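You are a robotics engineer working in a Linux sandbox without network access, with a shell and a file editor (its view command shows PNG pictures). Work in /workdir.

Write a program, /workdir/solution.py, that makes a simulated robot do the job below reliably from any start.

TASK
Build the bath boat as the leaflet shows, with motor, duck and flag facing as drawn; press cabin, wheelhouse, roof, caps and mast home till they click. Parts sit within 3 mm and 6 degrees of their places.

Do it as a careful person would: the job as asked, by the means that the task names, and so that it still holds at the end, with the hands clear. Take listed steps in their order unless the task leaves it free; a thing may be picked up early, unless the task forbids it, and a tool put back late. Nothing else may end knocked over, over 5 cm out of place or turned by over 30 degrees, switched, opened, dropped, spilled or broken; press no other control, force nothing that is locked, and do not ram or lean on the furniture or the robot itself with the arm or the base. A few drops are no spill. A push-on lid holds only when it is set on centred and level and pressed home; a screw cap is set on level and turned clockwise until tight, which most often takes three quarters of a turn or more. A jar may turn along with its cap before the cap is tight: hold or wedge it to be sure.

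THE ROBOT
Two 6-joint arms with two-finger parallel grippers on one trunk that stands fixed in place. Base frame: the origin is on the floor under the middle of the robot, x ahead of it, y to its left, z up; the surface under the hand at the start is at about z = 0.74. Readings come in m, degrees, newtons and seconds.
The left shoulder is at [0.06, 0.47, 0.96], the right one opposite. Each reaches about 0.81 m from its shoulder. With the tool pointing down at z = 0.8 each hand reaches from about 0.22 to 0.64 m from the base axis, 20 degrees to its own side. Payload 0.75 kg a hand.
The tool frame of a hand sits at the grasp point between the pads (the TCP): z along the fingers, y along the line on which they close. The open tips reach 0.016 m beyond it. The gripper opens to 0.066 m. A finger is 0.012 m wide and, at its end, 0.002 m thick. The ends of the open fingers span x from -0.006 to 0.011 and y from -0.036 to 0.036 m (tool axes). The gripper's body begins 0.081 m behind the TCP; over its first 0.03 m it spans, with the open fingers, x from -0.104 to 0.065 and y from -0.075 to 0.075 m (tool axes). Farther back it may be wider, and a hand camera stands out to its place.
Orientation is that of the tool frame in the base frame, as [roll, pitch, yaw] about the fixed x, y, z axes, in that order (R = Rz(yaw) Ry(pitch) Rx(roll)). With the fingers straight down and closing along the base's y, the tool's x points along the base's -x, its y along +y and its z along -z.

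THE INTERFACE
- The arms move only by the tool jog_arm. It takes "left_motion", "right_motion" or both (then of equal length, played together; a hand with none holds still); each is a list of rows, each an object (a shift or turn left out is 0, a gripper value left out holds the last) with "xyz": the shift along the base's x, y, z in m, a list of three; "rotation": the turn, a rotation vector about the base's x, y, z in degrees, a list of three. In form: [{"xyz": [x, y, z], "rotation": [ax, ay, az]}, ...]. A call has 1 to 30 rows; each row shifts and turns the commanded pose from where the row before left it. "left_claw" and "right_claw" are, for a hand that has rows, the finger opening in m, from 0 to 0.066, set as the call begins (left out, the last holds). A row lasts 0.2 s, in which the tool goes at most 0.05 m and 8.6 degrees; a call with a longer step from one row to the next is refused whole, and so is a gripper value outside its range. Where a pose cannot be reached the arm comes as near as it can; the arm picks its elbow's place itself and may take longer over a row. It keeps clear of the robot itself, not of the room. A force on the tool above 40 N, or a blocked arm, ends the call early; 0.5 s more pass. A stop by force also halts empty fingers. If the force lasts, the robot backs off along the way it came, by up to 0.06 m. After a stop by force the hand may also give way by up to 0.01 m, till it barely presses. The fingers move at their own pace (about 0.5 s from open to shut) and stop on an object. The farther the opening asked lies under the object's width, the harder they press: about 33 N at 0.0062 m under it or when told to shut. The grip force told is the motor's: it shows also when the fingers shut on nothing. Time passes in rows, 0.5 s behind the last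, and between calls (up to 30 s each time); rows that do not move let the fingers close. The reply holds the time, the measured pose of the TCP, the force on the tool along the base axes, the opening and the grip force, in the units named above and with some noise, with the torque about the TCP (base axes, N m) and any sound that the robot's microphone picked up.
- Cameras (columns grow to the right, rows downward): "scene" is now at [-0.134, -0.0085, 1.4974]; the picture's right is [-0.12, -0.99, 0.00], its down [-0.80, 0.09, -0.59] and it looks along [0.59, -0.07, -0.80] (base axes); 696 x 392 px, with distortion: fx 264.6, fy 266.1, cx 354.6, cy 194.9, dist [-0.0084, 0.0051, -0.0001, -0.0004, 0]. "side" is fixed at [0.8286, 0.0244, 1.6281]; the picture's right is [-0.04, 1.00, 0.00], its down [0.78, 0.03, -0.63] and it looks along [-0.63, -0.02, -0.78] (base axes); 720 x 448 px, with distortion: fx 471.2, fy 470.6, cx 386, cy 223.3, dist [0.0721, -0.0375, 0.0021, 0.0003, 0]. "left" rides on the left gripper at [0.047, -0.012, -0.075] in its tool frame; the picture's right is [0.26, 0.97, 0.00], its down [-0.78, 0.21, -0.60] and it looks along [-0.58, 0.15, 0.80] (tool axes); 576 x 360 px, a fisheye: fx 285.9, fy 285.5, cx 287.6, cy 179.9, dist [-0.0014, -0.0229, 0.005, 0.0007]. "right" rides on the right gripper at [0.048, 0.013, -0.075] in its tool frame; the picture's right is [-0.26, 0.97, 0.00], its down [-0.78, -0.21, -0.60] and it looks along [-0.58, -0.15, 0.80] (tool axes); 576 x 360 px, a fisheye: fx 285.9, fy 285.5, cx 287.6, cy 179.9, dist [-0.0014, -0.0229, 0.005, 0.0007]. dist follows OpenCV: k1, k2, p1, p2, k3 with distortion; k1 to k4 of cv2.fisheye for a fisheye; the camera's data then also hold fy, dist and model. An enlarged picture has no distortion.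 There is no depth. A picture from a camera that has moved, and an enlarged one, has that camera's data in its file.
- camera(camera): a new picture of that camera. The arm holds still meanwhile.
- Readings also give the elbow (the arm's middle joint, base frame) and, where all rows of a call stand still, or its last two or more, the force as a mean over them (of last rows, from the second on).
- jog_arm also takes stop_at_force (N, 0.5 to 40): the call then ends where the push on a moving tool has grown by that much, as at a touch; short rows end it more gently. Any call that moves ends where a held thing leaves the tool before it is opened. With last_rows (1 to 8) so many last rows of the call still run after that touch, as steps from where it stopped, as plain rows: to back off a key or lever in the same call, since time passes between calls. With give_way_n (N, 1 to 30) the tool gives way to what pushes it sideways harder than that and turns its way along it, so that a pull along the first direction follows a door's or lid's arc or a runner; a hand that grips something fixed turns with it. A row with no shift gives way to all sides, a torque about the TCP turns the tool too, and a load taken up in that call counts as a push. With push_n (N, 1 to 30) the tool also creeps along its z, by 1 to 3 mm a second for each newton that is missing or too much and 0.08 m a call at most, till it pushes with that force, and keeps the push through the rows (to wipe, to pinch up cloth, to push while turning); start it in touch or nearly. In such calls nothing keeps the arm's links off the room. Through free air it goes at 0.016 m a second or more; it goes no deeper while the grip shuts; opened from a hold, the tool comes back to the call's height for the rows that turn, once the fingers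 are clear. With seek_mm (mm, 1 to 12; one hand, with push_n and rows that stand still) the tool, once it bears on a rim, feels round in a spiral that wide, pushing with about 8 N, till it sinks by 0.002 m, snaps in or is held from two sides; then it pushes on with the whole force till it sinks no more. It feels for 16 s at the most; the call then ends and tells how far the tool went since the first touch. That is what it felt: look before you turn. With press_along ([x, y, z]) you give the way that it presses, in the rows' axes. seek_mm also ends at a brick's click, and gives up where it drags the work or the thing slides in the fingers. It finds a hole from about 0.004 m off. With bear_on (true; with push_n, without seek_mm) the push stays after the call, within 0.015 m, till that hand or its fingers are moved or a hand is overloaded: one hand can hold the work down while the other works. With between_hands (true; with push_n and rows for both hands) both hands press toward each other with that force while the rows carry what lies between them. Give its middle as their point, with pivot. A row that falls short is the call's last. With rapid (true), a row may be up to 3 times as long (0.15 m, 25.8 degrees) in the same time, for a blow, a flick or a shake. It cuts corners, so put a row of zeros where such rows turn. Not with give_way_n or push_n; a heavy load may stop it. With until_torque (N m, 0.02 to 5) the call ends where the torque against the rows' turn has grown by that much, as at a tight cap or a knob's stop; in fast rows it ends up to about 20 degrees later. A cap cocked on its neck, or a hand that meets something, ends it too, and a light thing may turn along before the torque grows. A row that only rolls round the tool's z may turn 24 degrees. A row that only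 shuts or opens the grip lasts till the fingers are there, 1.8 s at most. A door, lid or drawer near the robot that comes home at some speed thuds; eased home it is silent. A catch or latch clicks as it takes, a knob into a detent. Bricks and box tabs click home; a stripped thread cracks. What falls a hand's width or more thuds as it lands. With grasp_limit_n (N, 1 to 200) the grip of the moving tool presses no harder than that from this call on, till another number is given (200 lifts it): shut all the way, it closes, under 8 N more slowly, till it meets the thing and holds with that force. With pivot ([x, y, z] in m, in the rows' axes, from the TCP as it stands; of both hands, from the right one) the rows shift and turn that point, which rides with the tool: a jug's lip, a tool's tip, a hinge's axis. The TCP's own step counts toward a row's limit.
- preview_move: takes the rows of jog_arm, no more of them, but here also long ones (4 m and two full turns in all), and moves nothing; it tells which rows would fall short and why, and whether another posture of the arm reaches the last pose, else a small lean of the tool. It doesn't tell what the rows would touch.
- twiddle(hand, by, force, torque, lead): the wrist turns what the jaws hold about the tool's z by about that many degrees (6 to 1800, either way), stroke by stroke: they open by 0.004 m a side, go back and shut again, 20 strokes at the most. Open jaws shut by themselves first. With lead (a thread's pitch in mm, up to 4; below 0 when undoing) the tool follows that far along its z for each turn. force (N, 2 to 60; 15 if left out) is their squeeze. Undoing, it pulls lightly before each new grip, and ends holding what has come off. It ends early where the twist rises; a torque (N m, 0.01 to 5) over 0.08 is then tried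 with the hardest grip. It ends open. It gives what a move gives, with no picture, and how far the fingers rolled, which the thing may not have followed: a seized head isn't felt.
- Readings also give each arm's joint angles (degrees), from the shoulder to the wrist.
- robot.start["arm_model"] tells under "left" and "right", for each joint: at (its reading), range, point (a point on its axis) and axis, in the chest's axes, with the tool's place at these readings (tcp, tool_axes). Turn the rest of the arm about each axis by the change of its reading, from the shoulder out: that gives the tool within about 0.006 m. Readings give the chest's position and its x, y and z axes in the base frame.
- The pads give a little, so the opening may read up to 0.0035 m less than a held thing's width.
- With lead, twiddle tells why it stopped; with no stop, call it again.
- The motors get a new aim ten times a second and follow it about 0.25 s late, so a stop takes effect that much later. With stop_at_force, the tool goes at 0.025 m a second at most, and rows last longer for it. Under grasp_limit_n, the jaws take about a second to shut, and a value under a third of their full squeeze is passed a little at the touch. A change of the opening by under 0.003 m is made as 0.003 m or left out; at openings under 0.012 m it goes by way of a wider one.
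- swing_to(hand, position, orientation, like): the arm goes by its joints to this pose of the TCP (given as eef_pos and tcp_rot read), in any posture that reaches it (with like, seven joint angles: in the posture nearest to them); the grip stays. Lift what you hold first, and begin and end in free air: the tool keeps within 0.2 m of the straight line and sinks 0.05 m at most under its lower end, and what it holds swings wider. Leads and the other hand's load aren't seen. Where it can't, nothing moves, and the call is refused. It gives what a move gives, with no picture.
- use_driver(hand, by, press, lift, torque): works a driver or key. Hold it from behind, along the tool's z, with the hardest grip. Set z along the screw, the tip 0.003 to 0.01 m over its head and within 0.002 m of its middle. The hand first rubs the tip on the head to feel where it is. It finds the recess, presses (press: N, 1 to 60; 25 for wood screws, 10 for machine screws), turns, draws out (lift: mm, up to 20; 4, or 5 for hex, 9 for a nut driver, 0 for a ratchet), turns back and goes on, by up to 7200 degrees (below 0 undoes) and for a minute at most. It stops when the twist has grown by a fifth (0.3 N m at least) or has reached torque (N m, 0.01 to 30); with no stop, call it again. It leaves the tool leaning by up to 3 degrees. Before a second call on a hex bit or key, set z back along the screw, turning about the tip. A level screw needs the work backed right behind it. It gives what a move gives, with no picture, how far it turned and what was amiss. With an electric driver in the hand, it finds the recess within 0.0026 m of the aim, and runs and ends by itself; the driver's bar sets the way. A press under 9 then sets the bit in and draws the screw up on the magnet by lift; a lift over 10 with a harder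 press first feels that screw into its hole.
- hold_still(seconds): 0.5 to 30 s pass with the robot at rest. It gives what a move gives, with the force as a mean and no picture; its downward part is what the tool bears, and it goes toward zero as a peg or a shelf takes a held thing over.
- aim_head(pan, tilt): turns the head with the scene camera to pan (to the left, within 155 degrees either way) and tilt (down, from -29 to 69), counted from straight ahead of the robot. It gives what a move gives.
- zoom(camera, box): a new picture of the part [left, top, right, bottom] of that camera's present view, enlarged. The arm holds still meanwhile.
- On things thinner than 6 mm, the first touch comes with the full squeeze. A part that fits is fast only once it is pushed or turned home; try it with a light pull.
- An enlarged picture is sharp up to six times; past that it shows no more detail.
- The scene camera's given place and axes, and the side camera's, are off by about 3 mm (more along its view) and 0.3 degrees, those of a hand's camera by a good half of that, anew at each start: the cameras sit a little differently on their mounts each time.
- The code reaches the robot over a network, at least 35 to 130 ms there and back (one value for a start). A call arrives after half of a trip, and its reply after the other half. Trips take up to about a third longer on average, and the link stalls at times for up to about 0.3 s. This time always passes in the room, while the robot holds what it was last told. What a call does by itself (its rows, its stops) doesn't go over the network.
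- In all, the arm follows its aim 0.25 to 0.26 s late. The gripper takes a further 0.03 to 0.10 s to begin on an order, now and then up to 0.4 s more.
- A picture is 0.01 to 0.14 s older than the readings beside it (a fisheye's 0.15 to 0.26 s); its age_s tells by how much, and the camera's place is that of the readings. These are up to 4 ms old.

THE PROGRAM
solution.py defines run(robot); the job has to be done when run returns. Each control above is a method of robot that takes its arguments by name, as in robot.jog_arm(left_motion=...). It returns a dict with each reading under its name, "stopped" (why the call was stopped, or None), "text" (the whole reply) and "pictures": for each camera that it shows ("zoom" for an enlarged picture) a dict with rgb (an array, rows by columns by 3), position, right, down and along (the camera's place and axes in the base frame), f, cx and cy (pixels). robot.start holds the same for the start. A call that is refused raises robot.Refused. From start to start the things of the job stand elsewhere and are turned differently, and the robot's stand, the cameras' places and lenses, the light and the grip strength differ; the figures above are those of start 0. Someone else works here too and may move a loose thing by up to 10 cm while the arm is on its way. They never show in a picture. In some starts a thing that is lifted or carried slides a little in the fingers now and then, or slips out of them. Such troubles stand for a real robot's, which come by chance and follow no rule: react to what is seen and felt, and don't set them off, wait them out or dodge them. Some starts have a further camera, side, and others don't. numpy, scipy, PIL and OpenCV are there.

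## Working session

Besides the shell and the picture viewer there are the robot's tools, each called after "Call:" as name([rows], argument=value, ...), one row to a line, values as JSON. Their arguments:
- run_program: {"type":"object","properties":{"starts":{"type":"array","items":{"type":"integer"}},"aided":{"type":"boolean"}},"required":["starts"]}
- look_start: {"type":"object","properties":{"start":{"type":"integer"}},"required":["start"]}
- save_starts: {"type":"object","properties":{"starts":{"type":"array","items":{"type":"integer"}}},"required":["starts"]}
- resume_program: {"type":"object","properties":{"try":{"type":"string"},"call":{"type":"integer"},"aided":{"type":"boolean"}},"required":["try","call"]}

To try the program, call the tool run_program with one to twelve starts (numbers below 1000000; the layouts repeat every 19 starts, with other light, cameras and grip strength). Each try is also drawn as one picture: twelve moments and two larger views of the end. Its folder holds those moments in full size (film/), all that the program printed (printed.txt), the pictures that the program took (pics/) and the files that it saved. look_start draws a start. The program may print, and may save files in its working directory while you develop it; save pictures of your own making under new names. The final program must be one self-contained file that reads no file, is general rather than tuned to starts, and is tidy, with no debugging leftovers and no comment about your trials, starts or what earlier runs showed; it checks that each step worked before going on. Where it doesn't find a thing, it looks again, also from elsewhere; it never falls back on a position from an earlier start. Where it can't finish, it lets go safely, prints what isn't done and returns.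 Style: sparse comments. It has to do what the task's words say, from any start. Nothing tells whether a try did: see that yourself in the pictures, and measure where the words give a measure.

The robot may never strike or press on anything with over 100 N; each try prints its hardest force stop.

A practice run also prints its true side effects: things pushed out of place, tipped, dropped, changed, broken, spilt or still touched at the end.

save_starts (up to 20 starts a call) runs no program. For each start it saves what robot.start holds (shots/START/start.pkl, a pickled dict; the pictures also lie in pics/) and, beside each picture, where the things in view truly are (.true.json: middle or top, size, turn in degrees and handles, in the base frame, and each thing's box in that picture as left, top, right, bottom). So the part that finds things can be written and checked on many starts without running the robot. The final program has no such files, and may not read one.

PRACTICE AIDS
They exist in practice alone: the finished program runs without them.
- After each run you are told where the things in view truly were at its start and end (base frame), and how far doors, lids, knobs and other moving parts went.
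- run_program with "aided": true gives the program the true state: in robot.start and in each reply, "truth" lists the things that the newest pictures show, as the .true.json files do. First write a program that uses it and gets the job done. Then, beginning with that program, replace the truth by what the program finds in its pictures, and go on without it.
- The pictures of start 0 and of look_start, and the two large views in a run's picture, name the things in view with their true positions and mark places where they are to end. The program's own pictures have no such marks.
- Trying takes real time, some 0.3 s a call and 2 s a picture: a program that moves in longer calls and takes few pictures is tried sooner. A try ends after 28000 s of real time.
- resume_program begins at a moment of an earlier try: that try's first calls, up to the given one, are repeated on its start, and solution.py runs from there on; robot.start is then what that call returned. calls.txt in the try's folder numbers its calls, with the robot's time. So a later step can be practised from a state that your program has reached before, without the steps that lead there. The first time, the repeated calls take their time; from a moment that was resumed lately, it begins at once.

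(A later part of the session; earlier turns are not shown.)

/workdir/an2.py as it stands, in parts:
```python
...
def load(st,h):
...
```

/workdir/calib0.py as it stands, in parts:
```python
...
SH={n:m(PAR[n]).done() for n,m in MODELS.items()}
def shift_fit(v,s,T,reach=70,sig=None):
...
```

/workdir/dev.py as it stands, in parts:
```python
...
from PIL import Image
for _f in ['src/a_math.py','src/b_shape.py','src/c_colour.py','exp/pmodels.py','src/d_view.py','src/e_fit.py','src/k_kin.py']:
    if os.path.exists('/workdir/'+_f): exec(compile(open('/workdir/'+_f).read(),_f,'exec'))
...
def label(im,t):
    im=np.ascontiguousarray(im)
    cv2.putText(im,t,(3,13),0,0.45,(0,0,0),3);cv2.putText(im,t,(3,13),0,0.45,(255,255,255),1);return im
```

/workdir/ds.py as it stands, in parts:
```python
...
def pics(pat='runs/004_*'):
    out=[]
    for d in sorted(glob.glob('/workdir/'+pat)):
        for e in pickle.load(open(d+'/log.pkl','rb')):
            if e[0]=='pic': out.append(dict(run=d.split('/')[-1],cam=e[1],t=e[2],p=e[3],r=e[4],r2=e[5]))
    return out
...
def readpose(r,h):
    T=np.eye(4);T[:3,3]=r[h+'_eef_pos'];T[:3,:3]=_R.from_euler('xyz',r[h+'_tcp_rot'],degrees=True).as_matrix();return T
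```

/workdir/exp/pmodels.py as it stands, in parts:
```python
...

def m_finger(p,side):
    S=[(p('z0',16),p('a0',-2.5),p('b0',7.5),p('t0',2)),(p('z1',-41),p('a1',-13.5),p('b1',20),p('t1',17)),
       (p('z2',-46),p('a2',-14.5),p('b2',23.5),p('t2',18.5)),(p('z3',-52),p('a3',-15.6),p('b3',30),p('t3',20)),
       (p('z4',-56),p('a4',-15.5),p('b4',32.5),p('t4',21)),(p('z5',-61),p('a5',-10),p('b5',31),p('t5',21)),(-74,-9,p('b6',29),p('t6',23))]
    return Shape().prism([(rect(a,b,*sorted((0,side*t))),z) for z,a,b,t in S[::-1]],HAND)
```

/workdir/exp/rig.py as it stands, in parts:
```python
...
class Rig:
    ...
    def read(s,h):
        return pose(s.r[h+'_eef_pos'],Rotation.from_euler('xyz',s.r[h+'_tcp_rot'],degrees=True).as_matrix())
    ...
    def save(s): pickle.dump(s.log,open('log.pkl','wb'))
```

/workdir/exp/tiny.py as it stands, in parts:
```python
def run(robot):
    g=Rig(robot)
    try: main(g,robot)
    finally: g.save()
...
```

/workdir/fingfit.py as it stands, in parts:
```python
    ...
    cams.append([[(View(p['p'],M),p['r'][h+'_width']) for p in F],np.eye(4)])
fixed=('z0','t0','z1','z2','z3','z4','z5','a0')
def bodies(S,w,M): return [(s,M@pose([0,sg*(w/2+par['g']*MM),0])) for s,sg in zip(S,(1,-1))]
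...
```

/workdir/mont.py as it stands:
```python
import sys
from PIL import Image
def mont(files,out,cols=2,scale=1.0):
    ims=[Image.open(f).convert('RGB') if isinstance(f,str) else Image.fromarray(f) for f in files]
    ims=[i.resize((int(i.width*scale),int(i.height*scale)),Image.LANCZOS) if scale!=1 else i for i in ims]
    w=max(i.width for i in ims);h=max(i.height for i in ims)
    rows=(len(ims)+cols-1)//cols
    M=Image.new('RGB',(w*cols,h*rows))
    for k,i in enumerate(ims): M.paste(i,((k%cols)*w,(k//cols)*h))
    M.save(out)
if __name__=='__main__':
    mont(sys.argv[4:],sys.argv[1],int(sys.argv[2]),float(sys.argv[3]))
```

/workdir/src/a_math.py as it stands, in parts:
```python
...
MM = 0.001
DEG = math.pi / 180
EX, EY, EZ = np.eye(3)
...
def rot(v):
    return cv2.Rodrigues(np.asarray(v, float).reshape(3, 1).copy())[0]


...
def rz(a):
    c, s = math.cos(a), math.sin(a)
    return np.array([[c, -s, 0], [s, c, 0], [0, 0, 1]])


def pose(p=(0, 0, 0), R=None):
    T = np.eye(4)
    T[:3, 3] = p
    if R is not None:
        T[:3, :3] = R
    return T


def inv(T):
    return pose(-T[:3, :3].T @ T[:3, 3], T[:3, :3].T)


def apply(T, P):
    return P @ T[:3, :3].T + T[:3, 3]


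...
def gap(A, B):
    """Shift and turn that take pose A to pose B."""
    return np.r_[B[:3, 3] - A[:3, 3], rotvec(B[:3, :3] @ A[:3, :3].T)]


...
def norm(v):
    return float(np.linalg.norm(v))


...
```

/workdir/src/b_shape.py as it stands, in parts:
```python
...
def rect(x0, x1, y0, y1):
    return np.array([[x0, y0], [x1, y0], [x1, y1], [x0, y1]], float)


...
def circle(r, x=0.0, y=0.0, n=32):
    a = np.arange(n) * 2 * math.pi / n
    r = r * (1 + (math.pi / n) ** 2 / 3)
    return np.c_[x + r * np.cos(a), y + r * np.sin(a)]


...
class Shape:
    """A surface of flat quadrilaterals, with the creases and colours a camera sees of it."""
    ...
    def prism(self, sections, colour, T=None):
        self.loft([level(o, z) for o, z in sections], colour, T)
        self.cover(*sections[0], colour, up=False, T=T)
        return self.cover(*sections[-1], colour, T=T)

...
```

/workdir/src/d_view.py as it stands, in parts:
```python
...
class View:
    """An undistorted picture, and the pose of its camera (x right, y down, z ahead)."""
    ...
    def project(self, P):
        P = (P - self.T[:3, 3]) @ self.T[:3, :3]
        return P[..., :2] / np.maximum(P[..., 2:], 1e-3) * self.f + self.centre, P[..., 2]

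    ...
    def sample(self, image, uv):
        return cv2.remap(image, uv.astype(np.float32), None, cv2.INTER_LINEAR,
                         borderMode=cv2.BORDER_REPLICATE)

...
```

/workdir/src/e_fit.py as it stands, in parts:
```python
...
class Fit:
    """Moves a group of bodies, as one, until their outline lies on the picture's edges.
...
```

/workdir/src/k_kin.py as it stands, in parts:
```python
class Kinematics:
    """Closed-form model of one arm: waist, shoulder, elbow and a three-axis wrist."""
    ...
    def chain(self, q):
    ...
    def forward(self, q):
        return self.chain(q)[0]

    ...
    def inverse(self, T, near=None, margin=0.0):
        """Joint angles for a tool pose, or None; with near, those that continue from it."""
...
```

```bash
cd /workdir; export OMP_NUM_THREADS=1 OPENBLAS_NUM_THREADS=1; cat > t.py <<'E'
from dev import *
from ds import *
P=pics('runs/005_start1')
W=[p for p in P if p['t']=='whole'][0]['p']
T=[p['p'] for p in P if p['t']=='tile']
print(len(T),W['f'],W['cx'],W['cy'],[(round(t['f']),round(t['cx']),round(t['cy'])) for t in T])
f=T[0]['f']
lo=np.min([[-t['cx'],-t['cy']] for t in T],0);hi=np.max([[t['rgb'].shape[1]-t['cx'],t['rgb'].shape[0]-t['cy']] for t in T],0)
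big=np.zeros((int(hi[1]-lo[1])+1,int(hi[0]-lo[0])+1,3),np.uint8)
for t in T:
    x,y=int(round(-t['cx']-lo[0])),int(round(-t['cy']-lo[1]));h,w=t['rgb'].shape[:2]
    big[y:y+h,x:x+w]=t['rgb']
print(big.shape)
Image.fromarray(big).resize((big.shape[1]*3//5,big.shape[0]*3//5),Image.LANCZOS).save('/tmp/a.png')
E
python t.py; python - <<'E'
from PIL import Image
import glob
fs=sorted(glob.glob('/workdir/runs/002_start0/pics/*zoom.png'))
from mont import mont
import numpy as np
ims=[np.array(Image.open(f).convert('RGB').resize((464,260))) for f in fs]
mont(ims,'/tmp/b.png',3)
E
```

```text
15 320.1 354.6 194.9 [(1913, 1579, 388), (1917, 903, 388), (1920, 225, 388), (1910, -450, 388), (1906, -1125, 387), (1913, 1579, 18), (1917, 903, 18), (1920, 225, 18), (1910, -450, 18), (1906, -1125, 18), (1913, 1579, -351), (1916, 903, -352), (1918, 225, -352), (1910, -451, -350), (1908, -1127, -350)]
(1131, 3402, 3)
```

View /tmp/a.png

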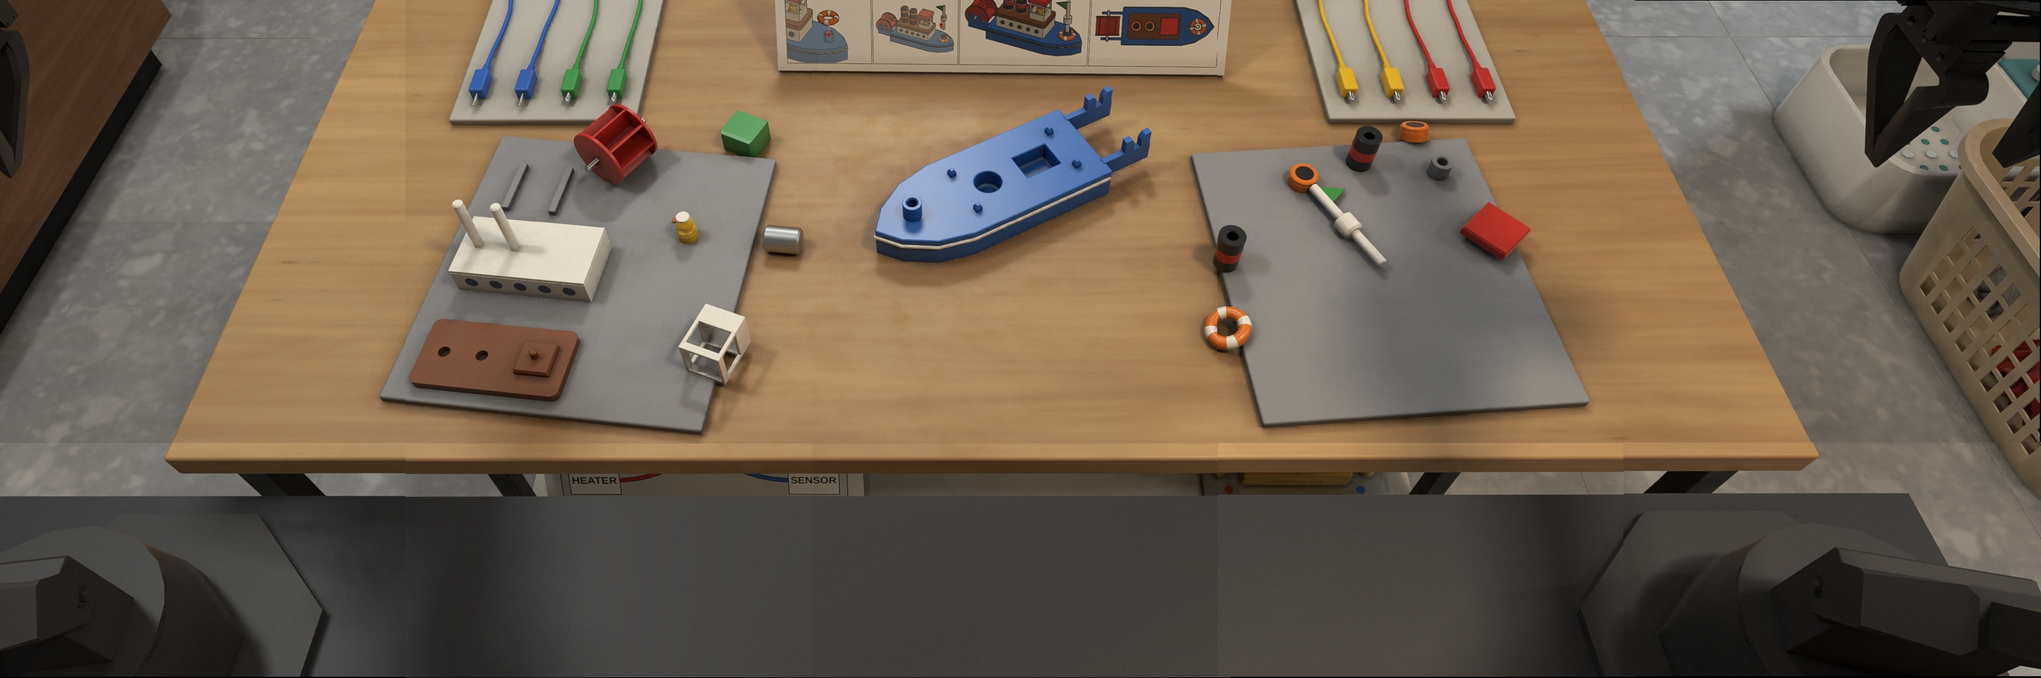

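View /tmp/b.png

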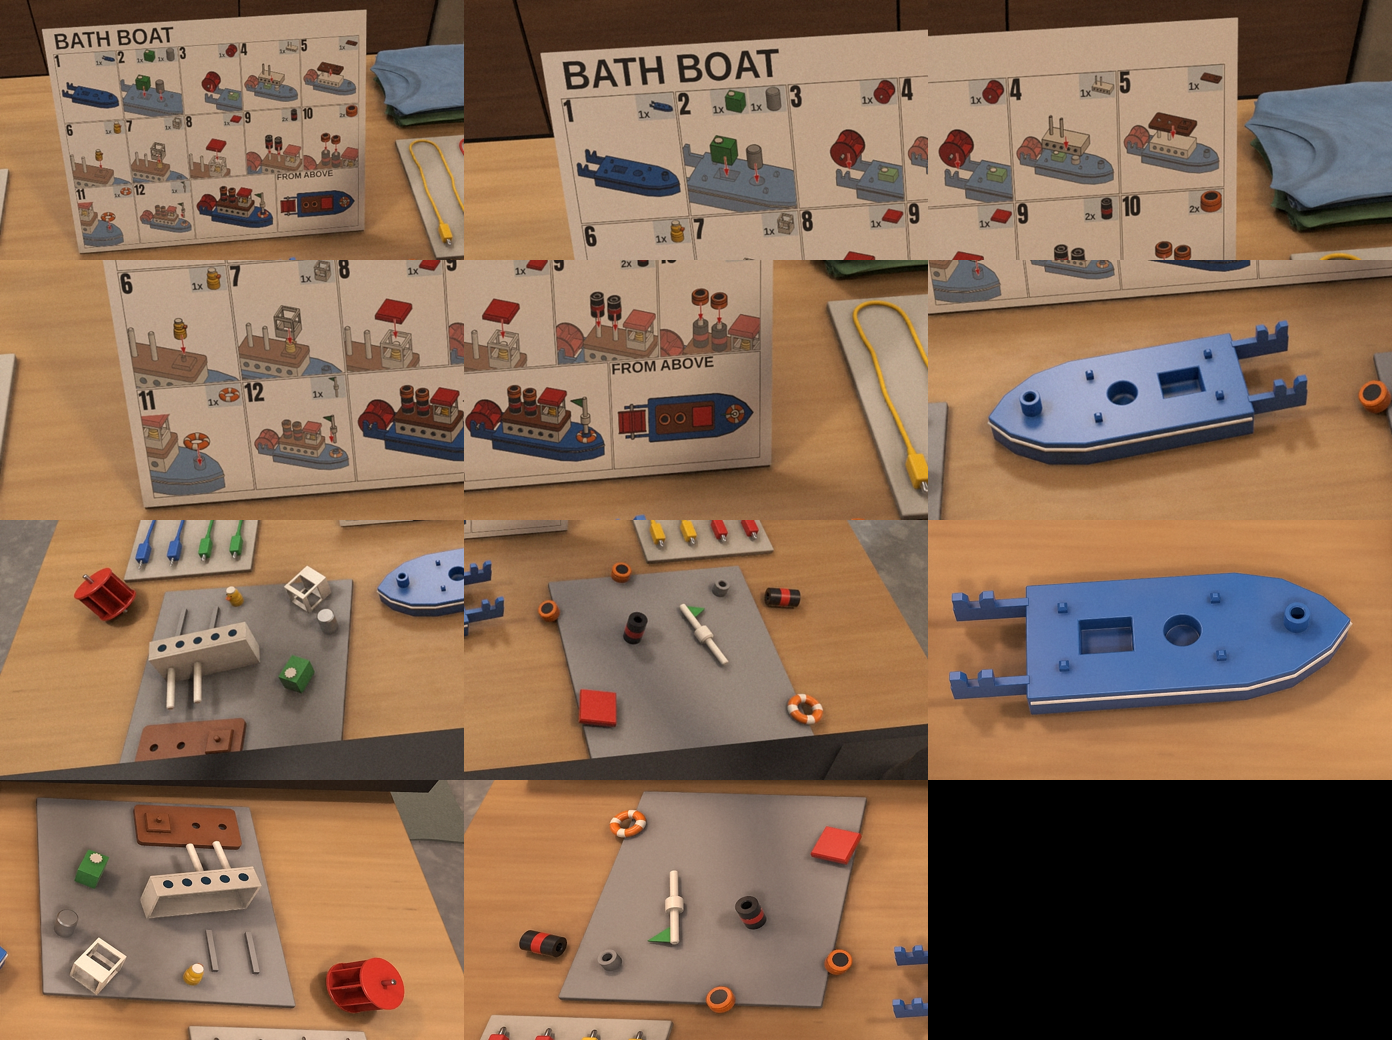

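```bash
cd /workdir; export OMP_NUM_THREADS=1 OPENBLAS_NUM_THREADS=1; cat > arm1.py <<'E'
from calib0 import *
from ds import readpose
s=SH['toy boat hull'];out={}
for run in('005_start1','005_start4'):
    P=pics('runs/'+run)
    st=pickle.load(open('shots/%s/start.pkl'%run.split('start')[1],'rb'))
    for h in('left','right'):
        K=Kinematics(st['arm_model'][h],st['chest position']);rows=[];prev=None
        for p in P:
            if p['cam']!=h or not isinstance(p['t'],dict): continue
            t=[x for x in p['r2']['truth'] if 'hull' in x['name']]; t=t[0] if t else p['t']
            T=pose([*t['centre'][:2],0.74],rz(t['yaw']*DEG));v=View(p['p']);R=readpose(p['r'],h)
            q=K.inverse(R,np.radians(np.delete(p['r'][h+'_joint angles'],2))*K.signs)
            if prev is not None and norm(q-prev[0])<0.12: f=Fit(v,[(s,prev[1])],[.01]*3+[.08]*3,reach=(12,8,5,3,3),colour=False,count=500)
            else: f=shift_fit(v,s,T,70)
            prev=(q,f.T)
            rows.append(dict(q=q,cam=v.T,read=R,true=T@inv(f.T)@v.T,score=f.score,hull=T,fit=f.T,time=p['r']['time_s']))
        out[run,h]=(K.__dict__,rows)
        print(run,h,np.array([r['score'] for r in rows]))
pickle.dump(out,open('arm1.pkl','wb'))
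E
time python arm1.py; cat > t.py <<'E'
from dev import *
D=pickle.load(open('arm1.pkl','rb'))
for key,(kd,rows) in D.items():
    K=Kinematics.__new__(Kinematics);K.__dict__=kd
    M=inv(rows[0]['read'])@rows[0]['cam']
    print(key)
    for i,r in enumerate(rows):
        q=K.inverse(r['cam']@inv(M),r['q'])
        q2=K.inverse(r['true']@inv(M),r['q'])
        if q2 is None: print('none');continue
        if i<10 or i%10 in(0,9): print(i,round(r['score'],2),(q/DEG).round(1),(q2-q)/DEG,gap(r['read'],r['true']@inv(M))[:3]*1000,r['hull'][:2,3])
E
python t.py
```

```text
005_start1 left [0.6  0.59 0.58 0.57 0.6  0.59 0.58 0.59 0.54 0.57 0.58 0.56 0.58 0.6  0.6  0.59 0.54 0.53 0.52 0.51 0.65 0.64 0.64 0.63 0.61 0.62 0.6  0.6  0.61 0.59]
005_start1 right [0.64 0.64 0.62 0.64 0.62 0.62 0.64 0.63 0.62 0.58 0.59 0.56 0.58 0.59 0.59 0.58 0.59 0.6  0.6  0.59 0.59 0.58 0.57 0.57 0.59 0.56 0.56 0.53 0.51 0.47]
005_start4 left [0.59 0.57 0.59 0.57 0.57 0.59 0.57 0.57 0.54 0.52 0.58 0.55 0.55 0.55 0.55 0.55 0.55 0.57 0.59 0.62 0.6  0.62 0.61 0.61 0.6  0.62 0.59 0.59 0.54 0.53]
005_start4 right [0.59 0.61 0.61 0.58 0.61 0.59 0.59 0.6  0.61 0.61 0.55 0.53 0.54 0.53 0.53 0.53 0.52 0.53 0.52 0.51 0.6  0.6  0.58 0.61 0.58 0.6  0.6  0.59 0.58 0.57]
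('005_start1', 'left')
0 0.6 [ -44.1   37.4   99.8 -135.3   29.     9.6] [-2.07  0.88 -0.53  1.96 -2.36  3.44] [-16.13 -10.4  -13.56] [ 0.5  -0.05]
1 0.59 [ -43.8   37.6   99.6 -134.    29.3   10.2] [-2.13  0.79 -0.45  2.04 -2.53  3.3 ] [-16.37 -10.52 -13.62] [ 0.5  -0.05]
2 0.58 [ -43.3   37.5   99.1 -129.2   29.     5.5] [-2.13  0.83 -0.44  2.5  -2.51  2.88] [-16.08  -9.96 -13.95] [ 0.5  -0.05]
3 0.57 [ -43.8   37.5   98.5 -130.1   28.3    6.9] [-2.13  0.84 -0.44  2.02 -2.54  3.34] [-15.88  -9.82 -13.7 ] [ 0.5  -0.05]
4 0.6 [ -43.6   37.4   98.3 -129.8   28.     7.3] [-2.15  0.83 -0.41  2.15 -2.68  3.38] [-15.89 -10.   -13.87] [ 0.5  -0.05]
5 0.59 [ -43.7   37.4   97.7 -127.8   27.1    5.6] [-2.08  0.85 -0.52  2.06 -2.55  3.34] [-15.2   -9.71 -13.36] [ 0.5  -0.05]
6 0.58 [ -43.8   38.7   97.7 -129.7   27.4    7.7] [-2.06  0.8  -0.45  2.17 -2.52  3.18] [-15.71  -9.75 -13.31] [ 0.5  -0.05]
7 0.59 [ -43.6   39.7   97.2 -129.3   27.8    7.4] [-2.06  0.79 -0.43  2.51 -2.52  3.01] [-15.65  -9.68 -13.42] [ 0.5  -0.05]
8 0.54 [ -43.8   40.9   97.2 -130.3   28.8    9. ] [-2.08  0.78 -0.36  1.87 -2.52  3.45] [-16.19  -9.27 -13.86] [ 0.5  -0.05]
9 0.57 [ -43.7   42.1   97.2 -133.6   29.6   12.1] [-2.08  0.64 -0.43  2.2  -2.56  3.25] [-16.52  -9.83 -13.22] [ 0.5  -0.05]
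10 0.58 [-49.   37.   82.6 -18.3  26.2 -33.8] [-1.96  1.08 -1.16  6.92 -1.31 -1.66] [ -3.35 -11.95  -2.72] [ 0.5  -0.05]
19 0.51 [-49.6  41.3  81.2 -20.5  25.2 -29.7] [-1.87  1.08 -1.36  6.82 -1.04 -1.64] [ -3.54 -11.5   -2.61] [ 0.5  -0.05]
20 0.65 [-53.8  49.4  51.   13.6  64.7  13.8] [-2.11  2.29 -3.41  5.14  0.7   0.41] [ -0.27 -14.72   0.21] [ 0.5  -0.05]
29 0.59 [-54.   53.   50.7  15.7  61.2  11.8] [-2.17  2.33 -3.61  5.38  0.95  0.36] [ -1.08 -14.92   0.73] [ 0.5  -0.05]
('005_start1', 'right')
0 0.64 [ 52.6  43.8  59.8 -11.3  61.8 108.5] [-0.82 -0.51  1.25  1.58 -0.86 -2.4 ] [ 1.03 -4.28 -2.32] [ 0.5  -0.05]
1 0.64 [ 52.4  44.   59.4 -11.3  62.9 108.2] [-0.78 -0.59  1.35  1.53 -0.89 -2.4 ] [ 0.89 -4.32 -2.48] [ 0.5  -0.05]
2 0.62 [ 52.4  43.9  60.1 -10.5  62.3 107.6] [-0.79 -0.51  1.24  1.58 -0.86 -2.45] [ 0.67 -4.41 -2.3 ] [ 0.5  -0.05]
3 0.64 [ 52.1  43.1  60.8  -9.9  61.4 107.4] [-0.78 -0.48  1.14  1.55 -0.77 -2.42] [ 0.81 -4.22 -2.34] [ 0.5  -0.05]
4 0.62 [ 52.4  43.5  60.   -9.8  61.6 108. ] [-0.8  -0.53  1.2   1.64 -0.75 -2.54] [ 0.86 -4.11 -1.94] [ 0.5  -0.05]
5 0.62 [ 52.6  43.   61.2 -10.7  60.5 108.2] [-0.92 -0.49  1.19  1.84 -0.76 -2.73] [ 1.07 -4.69 -2.3 ] [ 0.5  -0.05]
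6 0.64 [ 52.3  43.7  62.  -10.7  59.4 108.1] [-0.87 -0.65  1.45  1.77 -0.79 -2.69] [ 0.67 -4.55 -2.11] [ 0.5  -0.05]
7 0.63 [ 52.6  44.3  61.9 -11.2  58.6 108.4] [-0.88 -0.62  1.31  1.85 -0.86 -2.72] [ 1.08 -4.37 -1.85] [ 0.5  -0.05]
8 0.62 [ 52.4  44.7  62.7 -10.8  57.3 108.6] [-0.85 -0.59  1.39  1.71 -0.99 -2.63] [ 0.82 -4.68 -2.44] [ 0.5  -0.05]
9 0.58 [ 52.5  45.4  63.5 -11.1  56.4 108.9] [-0.83 -0.65  1.43  1.72 -1.08 -2.66] [ 0.68 -4.5  -2.02] [ 0.5  -0.05]
10 0.59 [47.9 40.6 63.9 -0.4 62.5 72.9] [-0.82 -0.31  1.    1.65 -0.62 -2.72] [ 1.15 -4.11 -1.83] [ 0.5  -0.05]
19 0.59 [47.5 42.5 66.8 -0.3 57.2 71.3] [-0.87 -0.27  0.84  1.82 -0.46 -2.92] [ 1.23 -4.29 -1.74] [ 0.5  -0.05]
20 0.59 [46.4 27.7 95.7 -4.9 29.5 25.3] [-1.06  0.32 -0.15  2.8   0.24 -4.  ] [ 4.1  -3.98 -2.16] [ 0.5  -0.05]
29 0.47 [46.5 31.  98.1 -6.7 23.7 29. ] [-1.04  0.27 -0.3   3.03  0.29 -4.22] [ 4.7  -3.74 -1.6 ] [ 0.5  -0.05]
('005_start4', 'left')
0 0.59 [-54.3  43.1  64.   -5.5  54.6  17.2] [-0.62 -1.41  2.25  1.04 -2.71 -2.85] [-2.47 -1.92  3.73] [ 0.42 -0.09]
1 0.57 [-54.7  43.9  63.3  -4.8  54.6  16.4] [-0.62 -1.35  1.77  0.9  -2.22 -2.94] [-2.45 -2.06  4.13] [ 0.42 -0.09]
2 0.59 [-54.3  43.9  63.1  -6.   54.2  17.5] [-0.63 -1.43  2.32  0.78 -2.79 -2.87] [-2.59 -1.96  3.61] [ 0.42 -0.09]
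3 0.57 [-54.5  44.2  61.8  -5.4  55.8  17.5] [-0.61 -1.42  2.28  0.99 -2.74 -2.83] [-2.28 -1.79  3.45] [ 0.42 -0.09]
4 0.57 [-54.2  44.9  61.6  -5.7  55.8  18. ] [-0.59 -1.42  2.27  0.87 -2.64 -2.77] [-2.17 -1.62  3.67] [ 0.42 -0.09]
5 0.59 [-54.3  45.1  60.5  -5.7  56.4  17. ] [-0.65 -1.45  2.35  1.07 -2.8  -2.91] [-2.55 -1.73  3.53] [ 0.42 -0.09]
6 0.57 [-54.5  45.8  61.4  -5.7  55.3  17.2] [-0.57 -1.41  2.22  0.94 -2.56 -2.72] [-2.26 -1.62  3.44] [ 0.42 -0.09]
7 0.57 [-54.6  46.3  61.5  -5.7  54.6  17.2] [-0.58 -1.41  2.32  1.   -2.82 -2.83] [-2.27 -1.55  3.26] [ 0.42 -0.09]
8 0.54 [-54.4  46.7  62.4  -5.9  52.9  17.4] [-0.56 -1.44  2.27  0.93 -2.68 -2.77] [-1.92 -1.7   3.79] [ 0.42 -0.09]
9 0.52 [-54.5  47.4  62.7  -6.   52.3  17.5] [-0.61 -1.41  2.24  1.03 -2.79 -2.84] [-2.1  -1.73  3.62] [ 0.42 -0.09]
10 0.58 [-55.2  37.4  78.6   6.1  31.4  60.9] [-0.73 -1.28  2.    2.34 -2.42 -4.2 ] [-3.6  -2.38  5.83] [ 0.42 -0.09]
19 0.62 [-54.6  40.5  80.1   3.9  27.2  61.8] [-0.74 -1.31  2.06  2.6  -2.54 -4.45] [-3.21 -2.22  5.57] [ 0.42 -0.09]
20 0.6 [-57.8  41.6  66.8   1.3  51.3  -1.7] [-0.69 -1.    1.63  1.15 -2.04 -3.04] [-3.63 -2.3   3.32] [ 0.42 -0.09]
29 0.53 [-57.7  43.8  69.9   2.5  44.1  -2.6] [-0.71 -1.13  1.7   1.41 -2.16 -3.41] [-3.45 -2.41  4.46] [ 0.42 -0.09]
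('005_start4', 'right')
0 0.59 [ 61.5  27.8  93.1 -26.3  56.5  66. ] [-0.15  0.1  -0.67  0.3   0.74 -1.01] [1.36 0.24 2.06] [ 0.42 -0.09]
1 0.61 [ 61.7  28.1  92.6 -26.3  57.4  66.4] [-0.22  0.1  -0.66  0.27  0.57 -0.94] [ 2.01 -0.04  1.9 ] [ 0.42 -0.09]
2 0.61 [ 61.4  28.1  92.6 -26.3  57.   65.2] [-0.13  0.09 -0.58  0.24  0.61 -0.97] [1.5  0.34 1.88] [ 0.42 -0.09]
3 0.58 [ 61.4  27.3  93.9 -26.5  55.9  65.1] [-0.14  0.09 -0.69  0.33  0.61 -0.96] [1.46 0.41 2.  ] [ 0.42 -0.09]
4 0.61 [ 61.3  27.3  93.  -26.4  57.1  64. ] [-0.15  0.07 -0.55  0.29  0.52 -0.95] [1.35 0.37 2.09] [ 0.42 -0.09]
5 0.59 [ 61.3  27.4  93.3 -26.2  57.3  63.9] [-0.09  0.05 -0.47  0.22  0.55 -0.91] [1.14 0.22 1.68] [ 0.42 -0.09]
6 0.59 [ 61.5  28.4  93.9 -26.5  56.2  64.5] [-0.12 -0.   -0.57  0.24  0.59 -0.95] [1.34 0.64 2.37] [ 0.42 -0.09]
7 0.6 [ 61.4  28.8  94.2 -26.9  55.4  64.7] [-0.15  0.06 -0.57  0.15  0.61 -0.85] [1.47 0.37 1.99] [ 0.42 -0.09]
8 0.61 [ 61.5  29.6  94.5 -27.7  54.   66.4] [-0.12  0.04 -0.55  0.29  0.57 -0.95] [1.15 0.26 1.98] [ 0.42 -0.09]
9 0.61 [ 61.4  30.6  94.9 -27.6  53.   66.7] [-0.13  0.09 -0.5   0.2   0.58 -0.79] [ 1.2  -0.16  1.76] [ 0.42 -0.09]
10 0.55 [ 40.7  22.9  95.6   0.7  45.5 -82. ] [-0.31 -0.06 -0.19  1.3   0.24 -1.62] [0.7  1.07 1.36] [ 0.42 -0.09]
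19 0.51 [ 41.5  26.3  98.6   0.4  38.6 -80.6] [-0.22 -0.12 -0.17  1.47  0.24 -1.55] [0.68 1.54 1.42] [ 0.42 -0.09]
20 0.6 [  40.2   30.9   80.1    7.    54.5 -152.4] [ 0.01 -0.03 -0.35  0.35  0.62 -0.72] [-0.62  1.71  2.05] [ 0.42 -0.09]
29 0.57 [  40.1   34.2   80.7    7.2   50.5 -153.7] [-0.25  0.05 -0.41  1.03  1.   -1.35] [-0.4   0.97  1.54] [ 0.42 -0.09]
real	0m8.283s
user	0m7.394s
sys	0m0.770s
```

```bash
cd /workdir; export OMP_NUM_THREADS=1 OPENBLAS_NUM_THREADS=1; cat > t.py <<'E'
from dev import *
from scipy.optimize import least_squares
D=pickle.load(open('arm1.pkl','rb'))
def grav(K,q):
    T,ax,pt=K.chain(q)
    ms=[(0.8,(pt[1]+pt[2])/2,1),(1.0,(pt[2]+pt[3])/2,2),(0.9,pt[3]+0.07*T[:3,2],5)]
    return np.array([sum(np.cross(p-pt[j],-9.81*m*EZ)@ax[j] for m,p,l in ms if l>=j) for j in range(6)])
def tw(x): return pose(x[:3],rot(x[3:]))
for key,(kd,rows) in D.items():
    K=Kinematics.__new__(Kinematics);K.__dict__=kd
    M=inv(rows[0]['read'])@rows[0]['cam']
    qs=[K.inverse(r['cam']@inv(M),r['q']) for r in rows];G=[grav(K,q) for q in qs]
    print(key)
    for name,sj,sb,st,sf in(('joint',2,0,0,0),('tool',0,0,2,0),('joint+tool',2,0,2,0),('joint+base',2,2,0,0),('joint+flex',2,0,0,1),('j+t+flex',2,0,2,1),('all',2,1,2,1)):
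        S=np.r_[[sj*DEG]*6,[.001]*3,[.003*(sb>0)+1e-9]*0,[max(sb,.02)*DEG,max(sb,.02)*DEG,max(sb,.3)*DEG],[.002]*3,[max(st,.17)*DEG]*3,np.array([0,.003,.005,.03,.03,0])*sf]
        def res(u):
            x=u*S;out=[]
            c=rows[0]['hull'][:3,3]
            for r,q,g in zip(rows,qs,G):
                C=pose(c)@tw(x[6:12])@pose(-c)@K.forward(q+x[:6]+x[18:]*g)@tw(x[12:18])@M
                d=gap(C@inv(M),r['true']@inv(M));out.append(np.r_[d[:3]/.0003,d[3:]/(.1*DEG)])
            return np.r_[np.concatenate(out)/2,u]
        o=least_squares(res,np.zeros(24));e=o.fun[:-24].reshape(-1,6)*2*np.r_[[.3]*3,[.1]*3];x=o.x*S
        print(f'{name:11}',round(2*o.cost),np.sqrt((e**2).mean(0)),'|',x[:6]/DEG,x[6:9]*1000,x[9:12]/DEG,x[12:15]*1000,x[15:18]/DEG,x[19:23]/DEG)
E
python t.py
```

```text
('005_start1', 'left')
joint       97 [0.28 0.35 0.47 0.16 0.12 0.06] | [-1.53  0.43 -0.01  4.59 -1.51  1.85] [ 0.04 -1.82 -0.21] [ 0.01 -0.01  1.22] [-2.41 -0.33  0.86] [-0.09  0.08  0.01] [0. 0. 0. 0.]
tool        3430 [1.49 2.81 1.83 1.08 0.73 0.94] | [0. 0. 0. 0. 0. 0.] [ -9.03 -12.7   -2.56] [-0.09 -0.15  0.87] [-5.21  8.59  0.46] [-2.91 -0.7   6.06] [0. 0. 0. 0.]
joint+tool  95 [0.27 0.35 0.48 0.16 0.11 0.07] | [-1.52  0.41 -0.01  4.48 -1.57  0.99] [-0.11 -1.69 -0.27] [ 0.01 -0.01  1.25] [-2.25 -0.14  1.09] [-0.17  0.17  0.99] [0. 0. 0. 0.]
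joint+base  58 [0.27 0.19 0.45 0.11 0.1  0.07] | [-1.54  0.27  0.05  4.25 -1.62  1.18] [ 0.3  -0.4  -0.17] [ 0.66 -0.55  0.6 ] [-2.22  0.32  2.36] [0.14 0.22 0.01] [0. 0. 0. 0.]
joint+flex  80 [0.27 0.27 0.4  0.12 0.1  0.07] | [-1.63  0.62 -1.93  4.83 -1.67  1.51] [ 0.05 -1.7   0.27] [ 0.01 -0.    1.13] [-2.45  0.22 -0.55] [-0.01  0.08  0.01] [ 0.01  0.43 -0.33  0.24]
j+t+flex    79 [0.27 0.27 0.4  0.12 0.1  0.07] | [-1.61  0.69 -2.02  4.7  -1.79  0.84] [-0.04 -1.67  0.23] [ 0.01 -0.01  1.18] [-2.07  0.42 -0.44] [-0.1   0.22  0.84] [ 0.    0.46 -0.16  0.17]
all         47 [0.26 0.18 0.39 0.1  0.1  0.06] | [-1.49  0.68 -1.1   3.96 -2.08  0.7 ] [ 0.2  -0.36 -0.15] [ 0.74 -0.57  0.66] [-0.7   1.15  1.33] [-0.03  0.64  0.7 ] [-0.03  0.26  0.46 -0.36]
('005_start1', 'right')
joint       49 [0.24 0.33 0.34 0.06 0.1  0.08] | [-0.52 -0.45  0.35  1.24  0.29 -1.65] [ 0.44 -0.36 -0.69] [0.01 0.   0.53] [-0.67 -0.86  3.11] [-0.15  0.21 -0.01] [0. 0. 0. 0.]
tool        198 [0.32 0.33 0.4  0.28 0.22 0.21] | [0. 0. 0. 0. 0. 0.] [ 1.   -2.49  0.36] [0.04 0.02 1.49] [-0.04 -0.56  2.24] [0.12 0.71 0.5 ] [0. 0. 0. 0.]
joint+tool  46 [0.24 0.33 0.34 0.06 0.1  0.08] | [-0.52 -0.44  0.33  1.23  0.3  -0.86] [ 0.41 -0.31 -0.67] [0.01 0.   0.47] [-0.67 -0.91  3.08] [-0.18  0.23 -0.86] [0. 0. 0. 0.]
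joint+base  39 [0.24 0.29 0.32 0.06 0.1  0.08] | [-0.47 -0.13  0.05  1.    0.37 -1.54] [-0.   -0.03 -0.03] [0.29 0.1  0.54] [-0.43 -0.95  2.29] [-0.06  0.17 -0.01] [0. 0. 0. 0.]
joint+flex  43 [0.26 0.29 0.3  0.05 0.09 0.08] | [-0.56  0.29 -0.52  1.26  0.19 -1.79] [ 0.36 -0.32  0.06] [0.   0.   0.45] [-0.63 -0.71  2.61] [-0.2   0.19 -0.01] [-0.07  0.23  0.87 -0.13]
j+t+flex    39 [0.26 0.28 0.3  0.06 0.09 0.08] | [-0.59  0.32 -0.56  1.24  0.3  -0.97] [ 0.32 -0.19  0.05] [0.   0.   0.33] [-0.5  -0.72  2.42] [-0.28  0.23 -0.97] [-0.07  0.23  1.11 -0.54]
all         36 [0.25 0.28 0.3  0.05 0.09 0.08] | [-0.49  0.15 -0.71  1.03  0.17 -0.81] [-0.05 -0.12  0.02] [0.23 0.13 0.49] [-0.42 -0.89  2.47] [-0.1   0.16 -0.81] [-0.04  0.22  0.34  0.64]
('005_start4', 'left')
joint       59 [0.24 0.34 0.53 0.09 0.07 0.05] | [-0.3  -1.15  1.74  0.36 -2.39 -1.52] [-0.8  -0.01 -0.1 ] [ 0.   -0.    0.71] [ 0.43 -0.1  -0.06] [-0.15  0.12 -0.01] [0. 0. 0. 0.]
tool        495 [0.36 0.46 0.79 0.35 0.54 0.24] | [0. 0. 0. 0. 0. 0.] [-1.69 -2.8   0.9 ] [-0.08 -0.04  1.32] [-0.27  0.9  -3.71] [-0.73 -1.38 -0.45] [0. 0. 0. 0.]
joint+tool  58 [0.24 0.34 0.53 0.09 0.07 0.05] | [-0.3  -1.15  1.75  0.33 -2.41 -0.77] [-0.79  0.01 -0.09] [ 0.   -0.    0.68] [ 0.42 -0.1  -0.07] [-0.17  0.14 -0.77] [0. 0. 0. 0.]
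joint+base  51 [0.23 0.35 0.51 0.08 0.07 0.05] | [-0.28 -1.02  1.63  0.1  -2.31 -1.27] [-0.18  0.23  0.11] [ 0.04 -0.16  0.84] [ 0.31  0.16 -0.59] [-0.15  0.05 -0.01] [0. 0. 0. 0.]
joint+flex  58 [0.23 0.33 0.51 0.08 0.07 0.05] | [-0.3  -1.01  0.7   0.37 -2.43 -1.54] [-0.81  0.02 -0.11] [ 0.   -0.    0.69] [ 0.4  -0.17 -0.4 ] [-0.15  0.11 -0.01] [-0.01  0.24 -0.34  0.15]
j+t+flex    56 [0.24 0.34 0.51 0.09 0.07 0.05] | [-0.32 -1.02  0.7   0.35 -2.54 -0.81] [-0.81  0.15 -0.1 ] [ 0.   -0.    0.62] [ 0.45 -0.09 -0.34] [-0.19  0.16 -0.81] [-0.01  0.24 -0.46  0.53]
all         48 [0.24 0.33 0.5  0.08 0.07 0.05] | [-0.22 -0.89  0.72  0.   -2.2  -0.56] [-0.19  0.14  0.07] [ 0.1  -0.18  0.9 ] [ 0.12 -0.03 -0.89] [-0.14 -0.01 -0.56] [-0.01  0.23  0.15 -0.57]
('005_start4', 'right')
joint       104 [0.37 0.37 0.73 0.14 0.12 0.06] | [-0.18 -0.21 -0.2   0.59  0.55 -1.27] [ 0.19  0.59 -0.23] [ 0.01  0.01 -0.23] [-1.05  0.14  0.62] [-0.01 -0.41 -0.01] [0. 0. 0. 0.]
tool        227 [0.37 0.38 0.83 0.18 0.35 0.13] | [0. 0. 0. 0. 0. 0.] [-0.05  0.24  1.06] [0.01 0.08 0.22] [-1.26 -0.   -0.51] [ 0.12 -0.38 -0.28] [0. 0. 0. 0.]
joint+tool  97 [0.37 0.37 0.75 0.12 0.12 0.06] | [-0.22 -0.23 -0.17  0.62  0.51 -0.73] [ 0.06  0.71 -0.22] [ 0.01  0.01 -0.38] [-1.04  0.    0.65] [-0.03 -0.47 -0.73] [0. 0. 0. 0.]
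joint+base  88 [0.33 0.3  0.66 0.1  0.11 0.06] | [-0.02 -0.27 -0.17  0.38  0.58 -2.37] [ 0.46  0.52 -0.23] [ 0.38  0.22 -1.58] [-0.56 -1.09  1.11] [-0.09 -0.56 -0.02] [0. 0. 0. 0.]
joint+flex  94 [0.35 0.36 0.65 0.14 0.12 0.06] | [-0.19  0.64 -1.3   0.61  0.5  -1.29] [0.2  0.61 0.14] [ 0.    0.01 -0.24] [-0.94  0.06  0.44] [-0.02 -0.41 -0.01] [-0.1   0.31 -0.23 -0.45]
j+t+flex    87 [0.34 0.36 0.66 0.12 0.12 0.06] | [-0.22  0.66 -1.21  0.62  0.42 -0.73] [0.16 0.82 0.24] [ 0.    0.01 -0.38] [-0.98 -0.14  0.42] [-0.02 -0.48 -0.73] [-0.1   0.3  -0.03 -0.31]
all         70 [0.31 0.3  0.61 0.08 0.11 0.06] | [-0.05  0.43 -0.31  0.34  0.23 -1.31] [-0.04  0.25 -0.13] [ 0.27  0.35 -1.84] [-0.74 -1.65  1.14] [-0.02 -0.71 -1.31] [-0.09  0.09  0.37  0.47]
```

```bash
cd /workdir; export OMP_NUM_THREADS=1 OPENBLAS_NUM_THREADS=1; cat > t.py <<'E'
from dev import *
from ds import *
P=[p for p in pics('runs/005_start4') if isinstance(p['t'],tuple) and p['t'][0]=='body' and p['t'][1]=='right']
print(len(P),[(p['cam'],p['p']['rgb'].shape) for p in P])
ims=[]
for p in P:
    v=View(p['p']);T=readpose(p['r'],'right')
    eye=apply(inv(T),v.T[:3,3]);print(eye)
    im=((v.rgb/255.)**.6*255).astype(np.uint8)
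    # rectify onto the tool plane that faces the camera best
    ax=1 if abs(eye[1])>abs(eye[0]) else 0
    if abs(eye[2])>1.5*max(abs(eye[0]),abs(eye[1])): continue
    u,z=np.meshgrid(np.arange(-140,141,.5),np.arange(-260,41,.5))
    Q=np.zeros(u.shape+(3,));Q[...,1-ax]=u*MM;Q[...,2]=z*MM
    o=v.sample(im,v.project(apply(T,Q))[0])
    for a in range(-140,141,20):
        for b in range(-260,41,20): cv2.circle(o,((a+140)*2,(b+260)*2),1 if (a%100 or b%100) else 3,(255,255,0),-1)
    ims.append(label(o,p['cam']+' '+'yx'[ax]+' eye '+str((eye*1000).round())))
mont(ims,'/tmp/a.png',3)
E
python t.py
```

```text
8 [('scene', (390, 696, 3)), ('side', (450, 720, 3)), ('scene', (390, 696, 3)), ('side', (450, 720, 3)), ('scene', (390, 696, 3)), ('side', (450, 720, 3)), ('scene', (390, 696, 3)), ('side', (450, 720, 3))]
[-0.49  0.48  0.11]
[-1.09  0.42 -0.29]
[0.49 0.49 0.09]
[ 0.42  1.09 -0.31]
[ 0.48  0.11 -0.5 ]
[ 0.42 -0.29 -1.1 ]
[-0.1   0.49 -0.49]
[ 0.3   0.43 -1.09]
```

View /tmp/a.png

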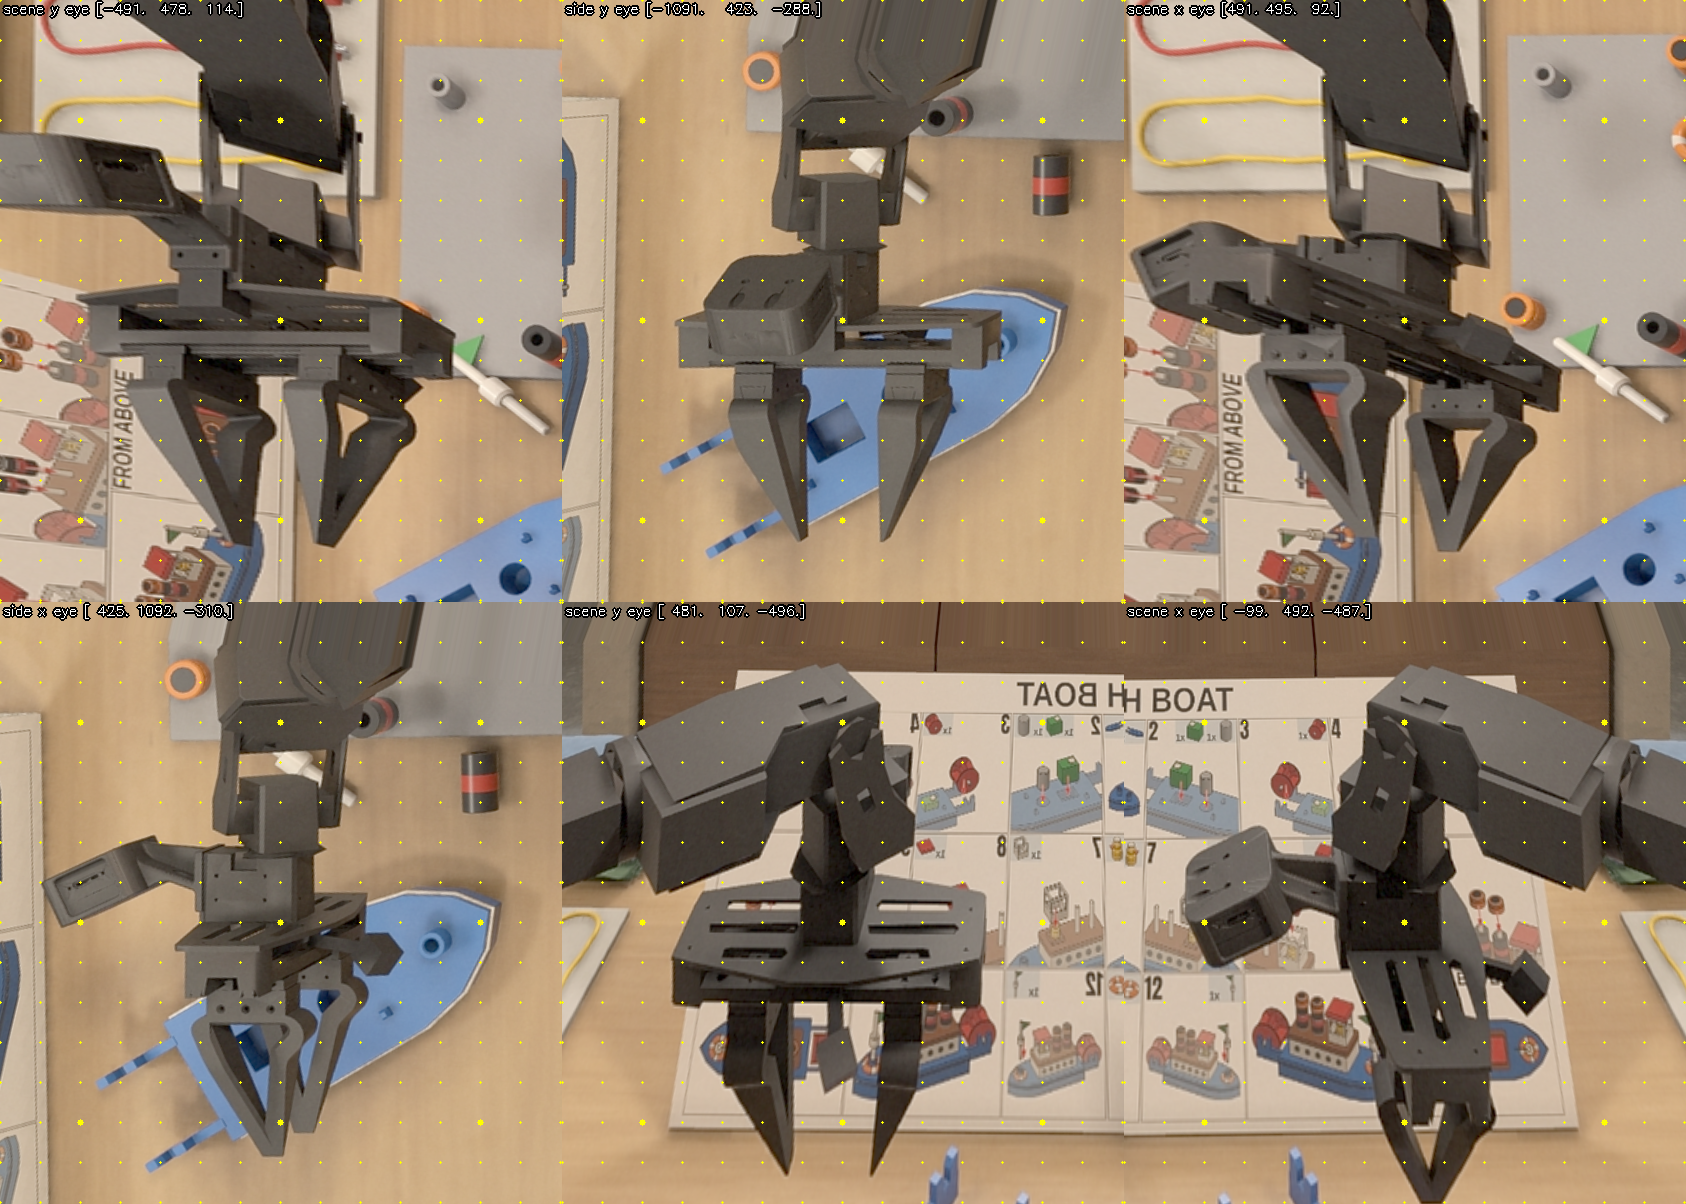

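```bash
cd /workdir; export OMP_NUM_THREADS=1 OPENBLAS_NUM_THREADS=1; python - <<'E'
s=open('exp/pmodels.py').read()
i=s.index('def m_finger')
s=s[:i]+'''def m_finger(p,side):
    S=[(p('z0',16),p('a0',-2.5),p('b0',7.5),p('t0',2),0),(p('z1',-41),p('a1',-13.5),p('b1',20),p('t1',17),1),
       (p('z2',-46),p('a2',-14.5),p('b2',23.5),p('t2',18.5),62/57),(p('z3',-52),p('a3',-15.6),p('b3',30),p('t3',20),68/57),
       (p('z4',-56),p('a4',-15.5),p('b4',32.5),p('t4',21),72/57),(p('z5',-61),p('a5',-10),p('b5',31),p('t5',21),77/57),(-74,-9,p('b6',29),p('t6',23),90/57)]
    return Shape().prism([(rect(a,b,*sorted((side*i*p('splay',1.0),side*t))),z) for z,a,b,t,i in S[::-1]],HAND)
'''
open('exp/pmodels.py','w').write(s)
E
sed -i "s/fixed=('z0','t0','z1','z2','z3','z4','z5','a0')/fixed=('z0','t0','z1','z2','z3','z4','z5')/" fingfit.py; python fingfit.py
```

```text
[0.26 0.26 0.17 0.14 0.38 0.34 0.27 0.12 0.37 0.33 0.23 0.09 0.3  0.35 0.25 0.08] {'g': 0.9, 'z0': 16, 'a0': -2.0, 'b0': 8.1, 't0': 2, 'z1': -41, 'a1': -13.4, 'b1': 21.4, 't1': 20.9, 'z2': -46, 'a2': -13.8, 'b2': 24.0, 't2': 18.4, 'z3': -52, 'a3': -14.6, 'b3': 29.3, 't3': 20.6, 'z4': -56, 'a4': -16.5, 'b4': 32.4, 't4': 21.2, 'z5': -61, 'a5': -11.2, 'b5': 29.1, 't5': 20.2, 'b6': 26.4, 't6': 21.4, 'splay': 0.7}
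[ 0.49 -0.54  0.05] [0.62 0.09 0.44]
[0.77 0.99 0.83] [0.45 0.07 0.12]
[ 1.22 -0.73 -0.1 ] [-0.08  0.52  0.18]
[ 0.53  0.43 -1.17] [-0.06 -0.63 -0.58]
```

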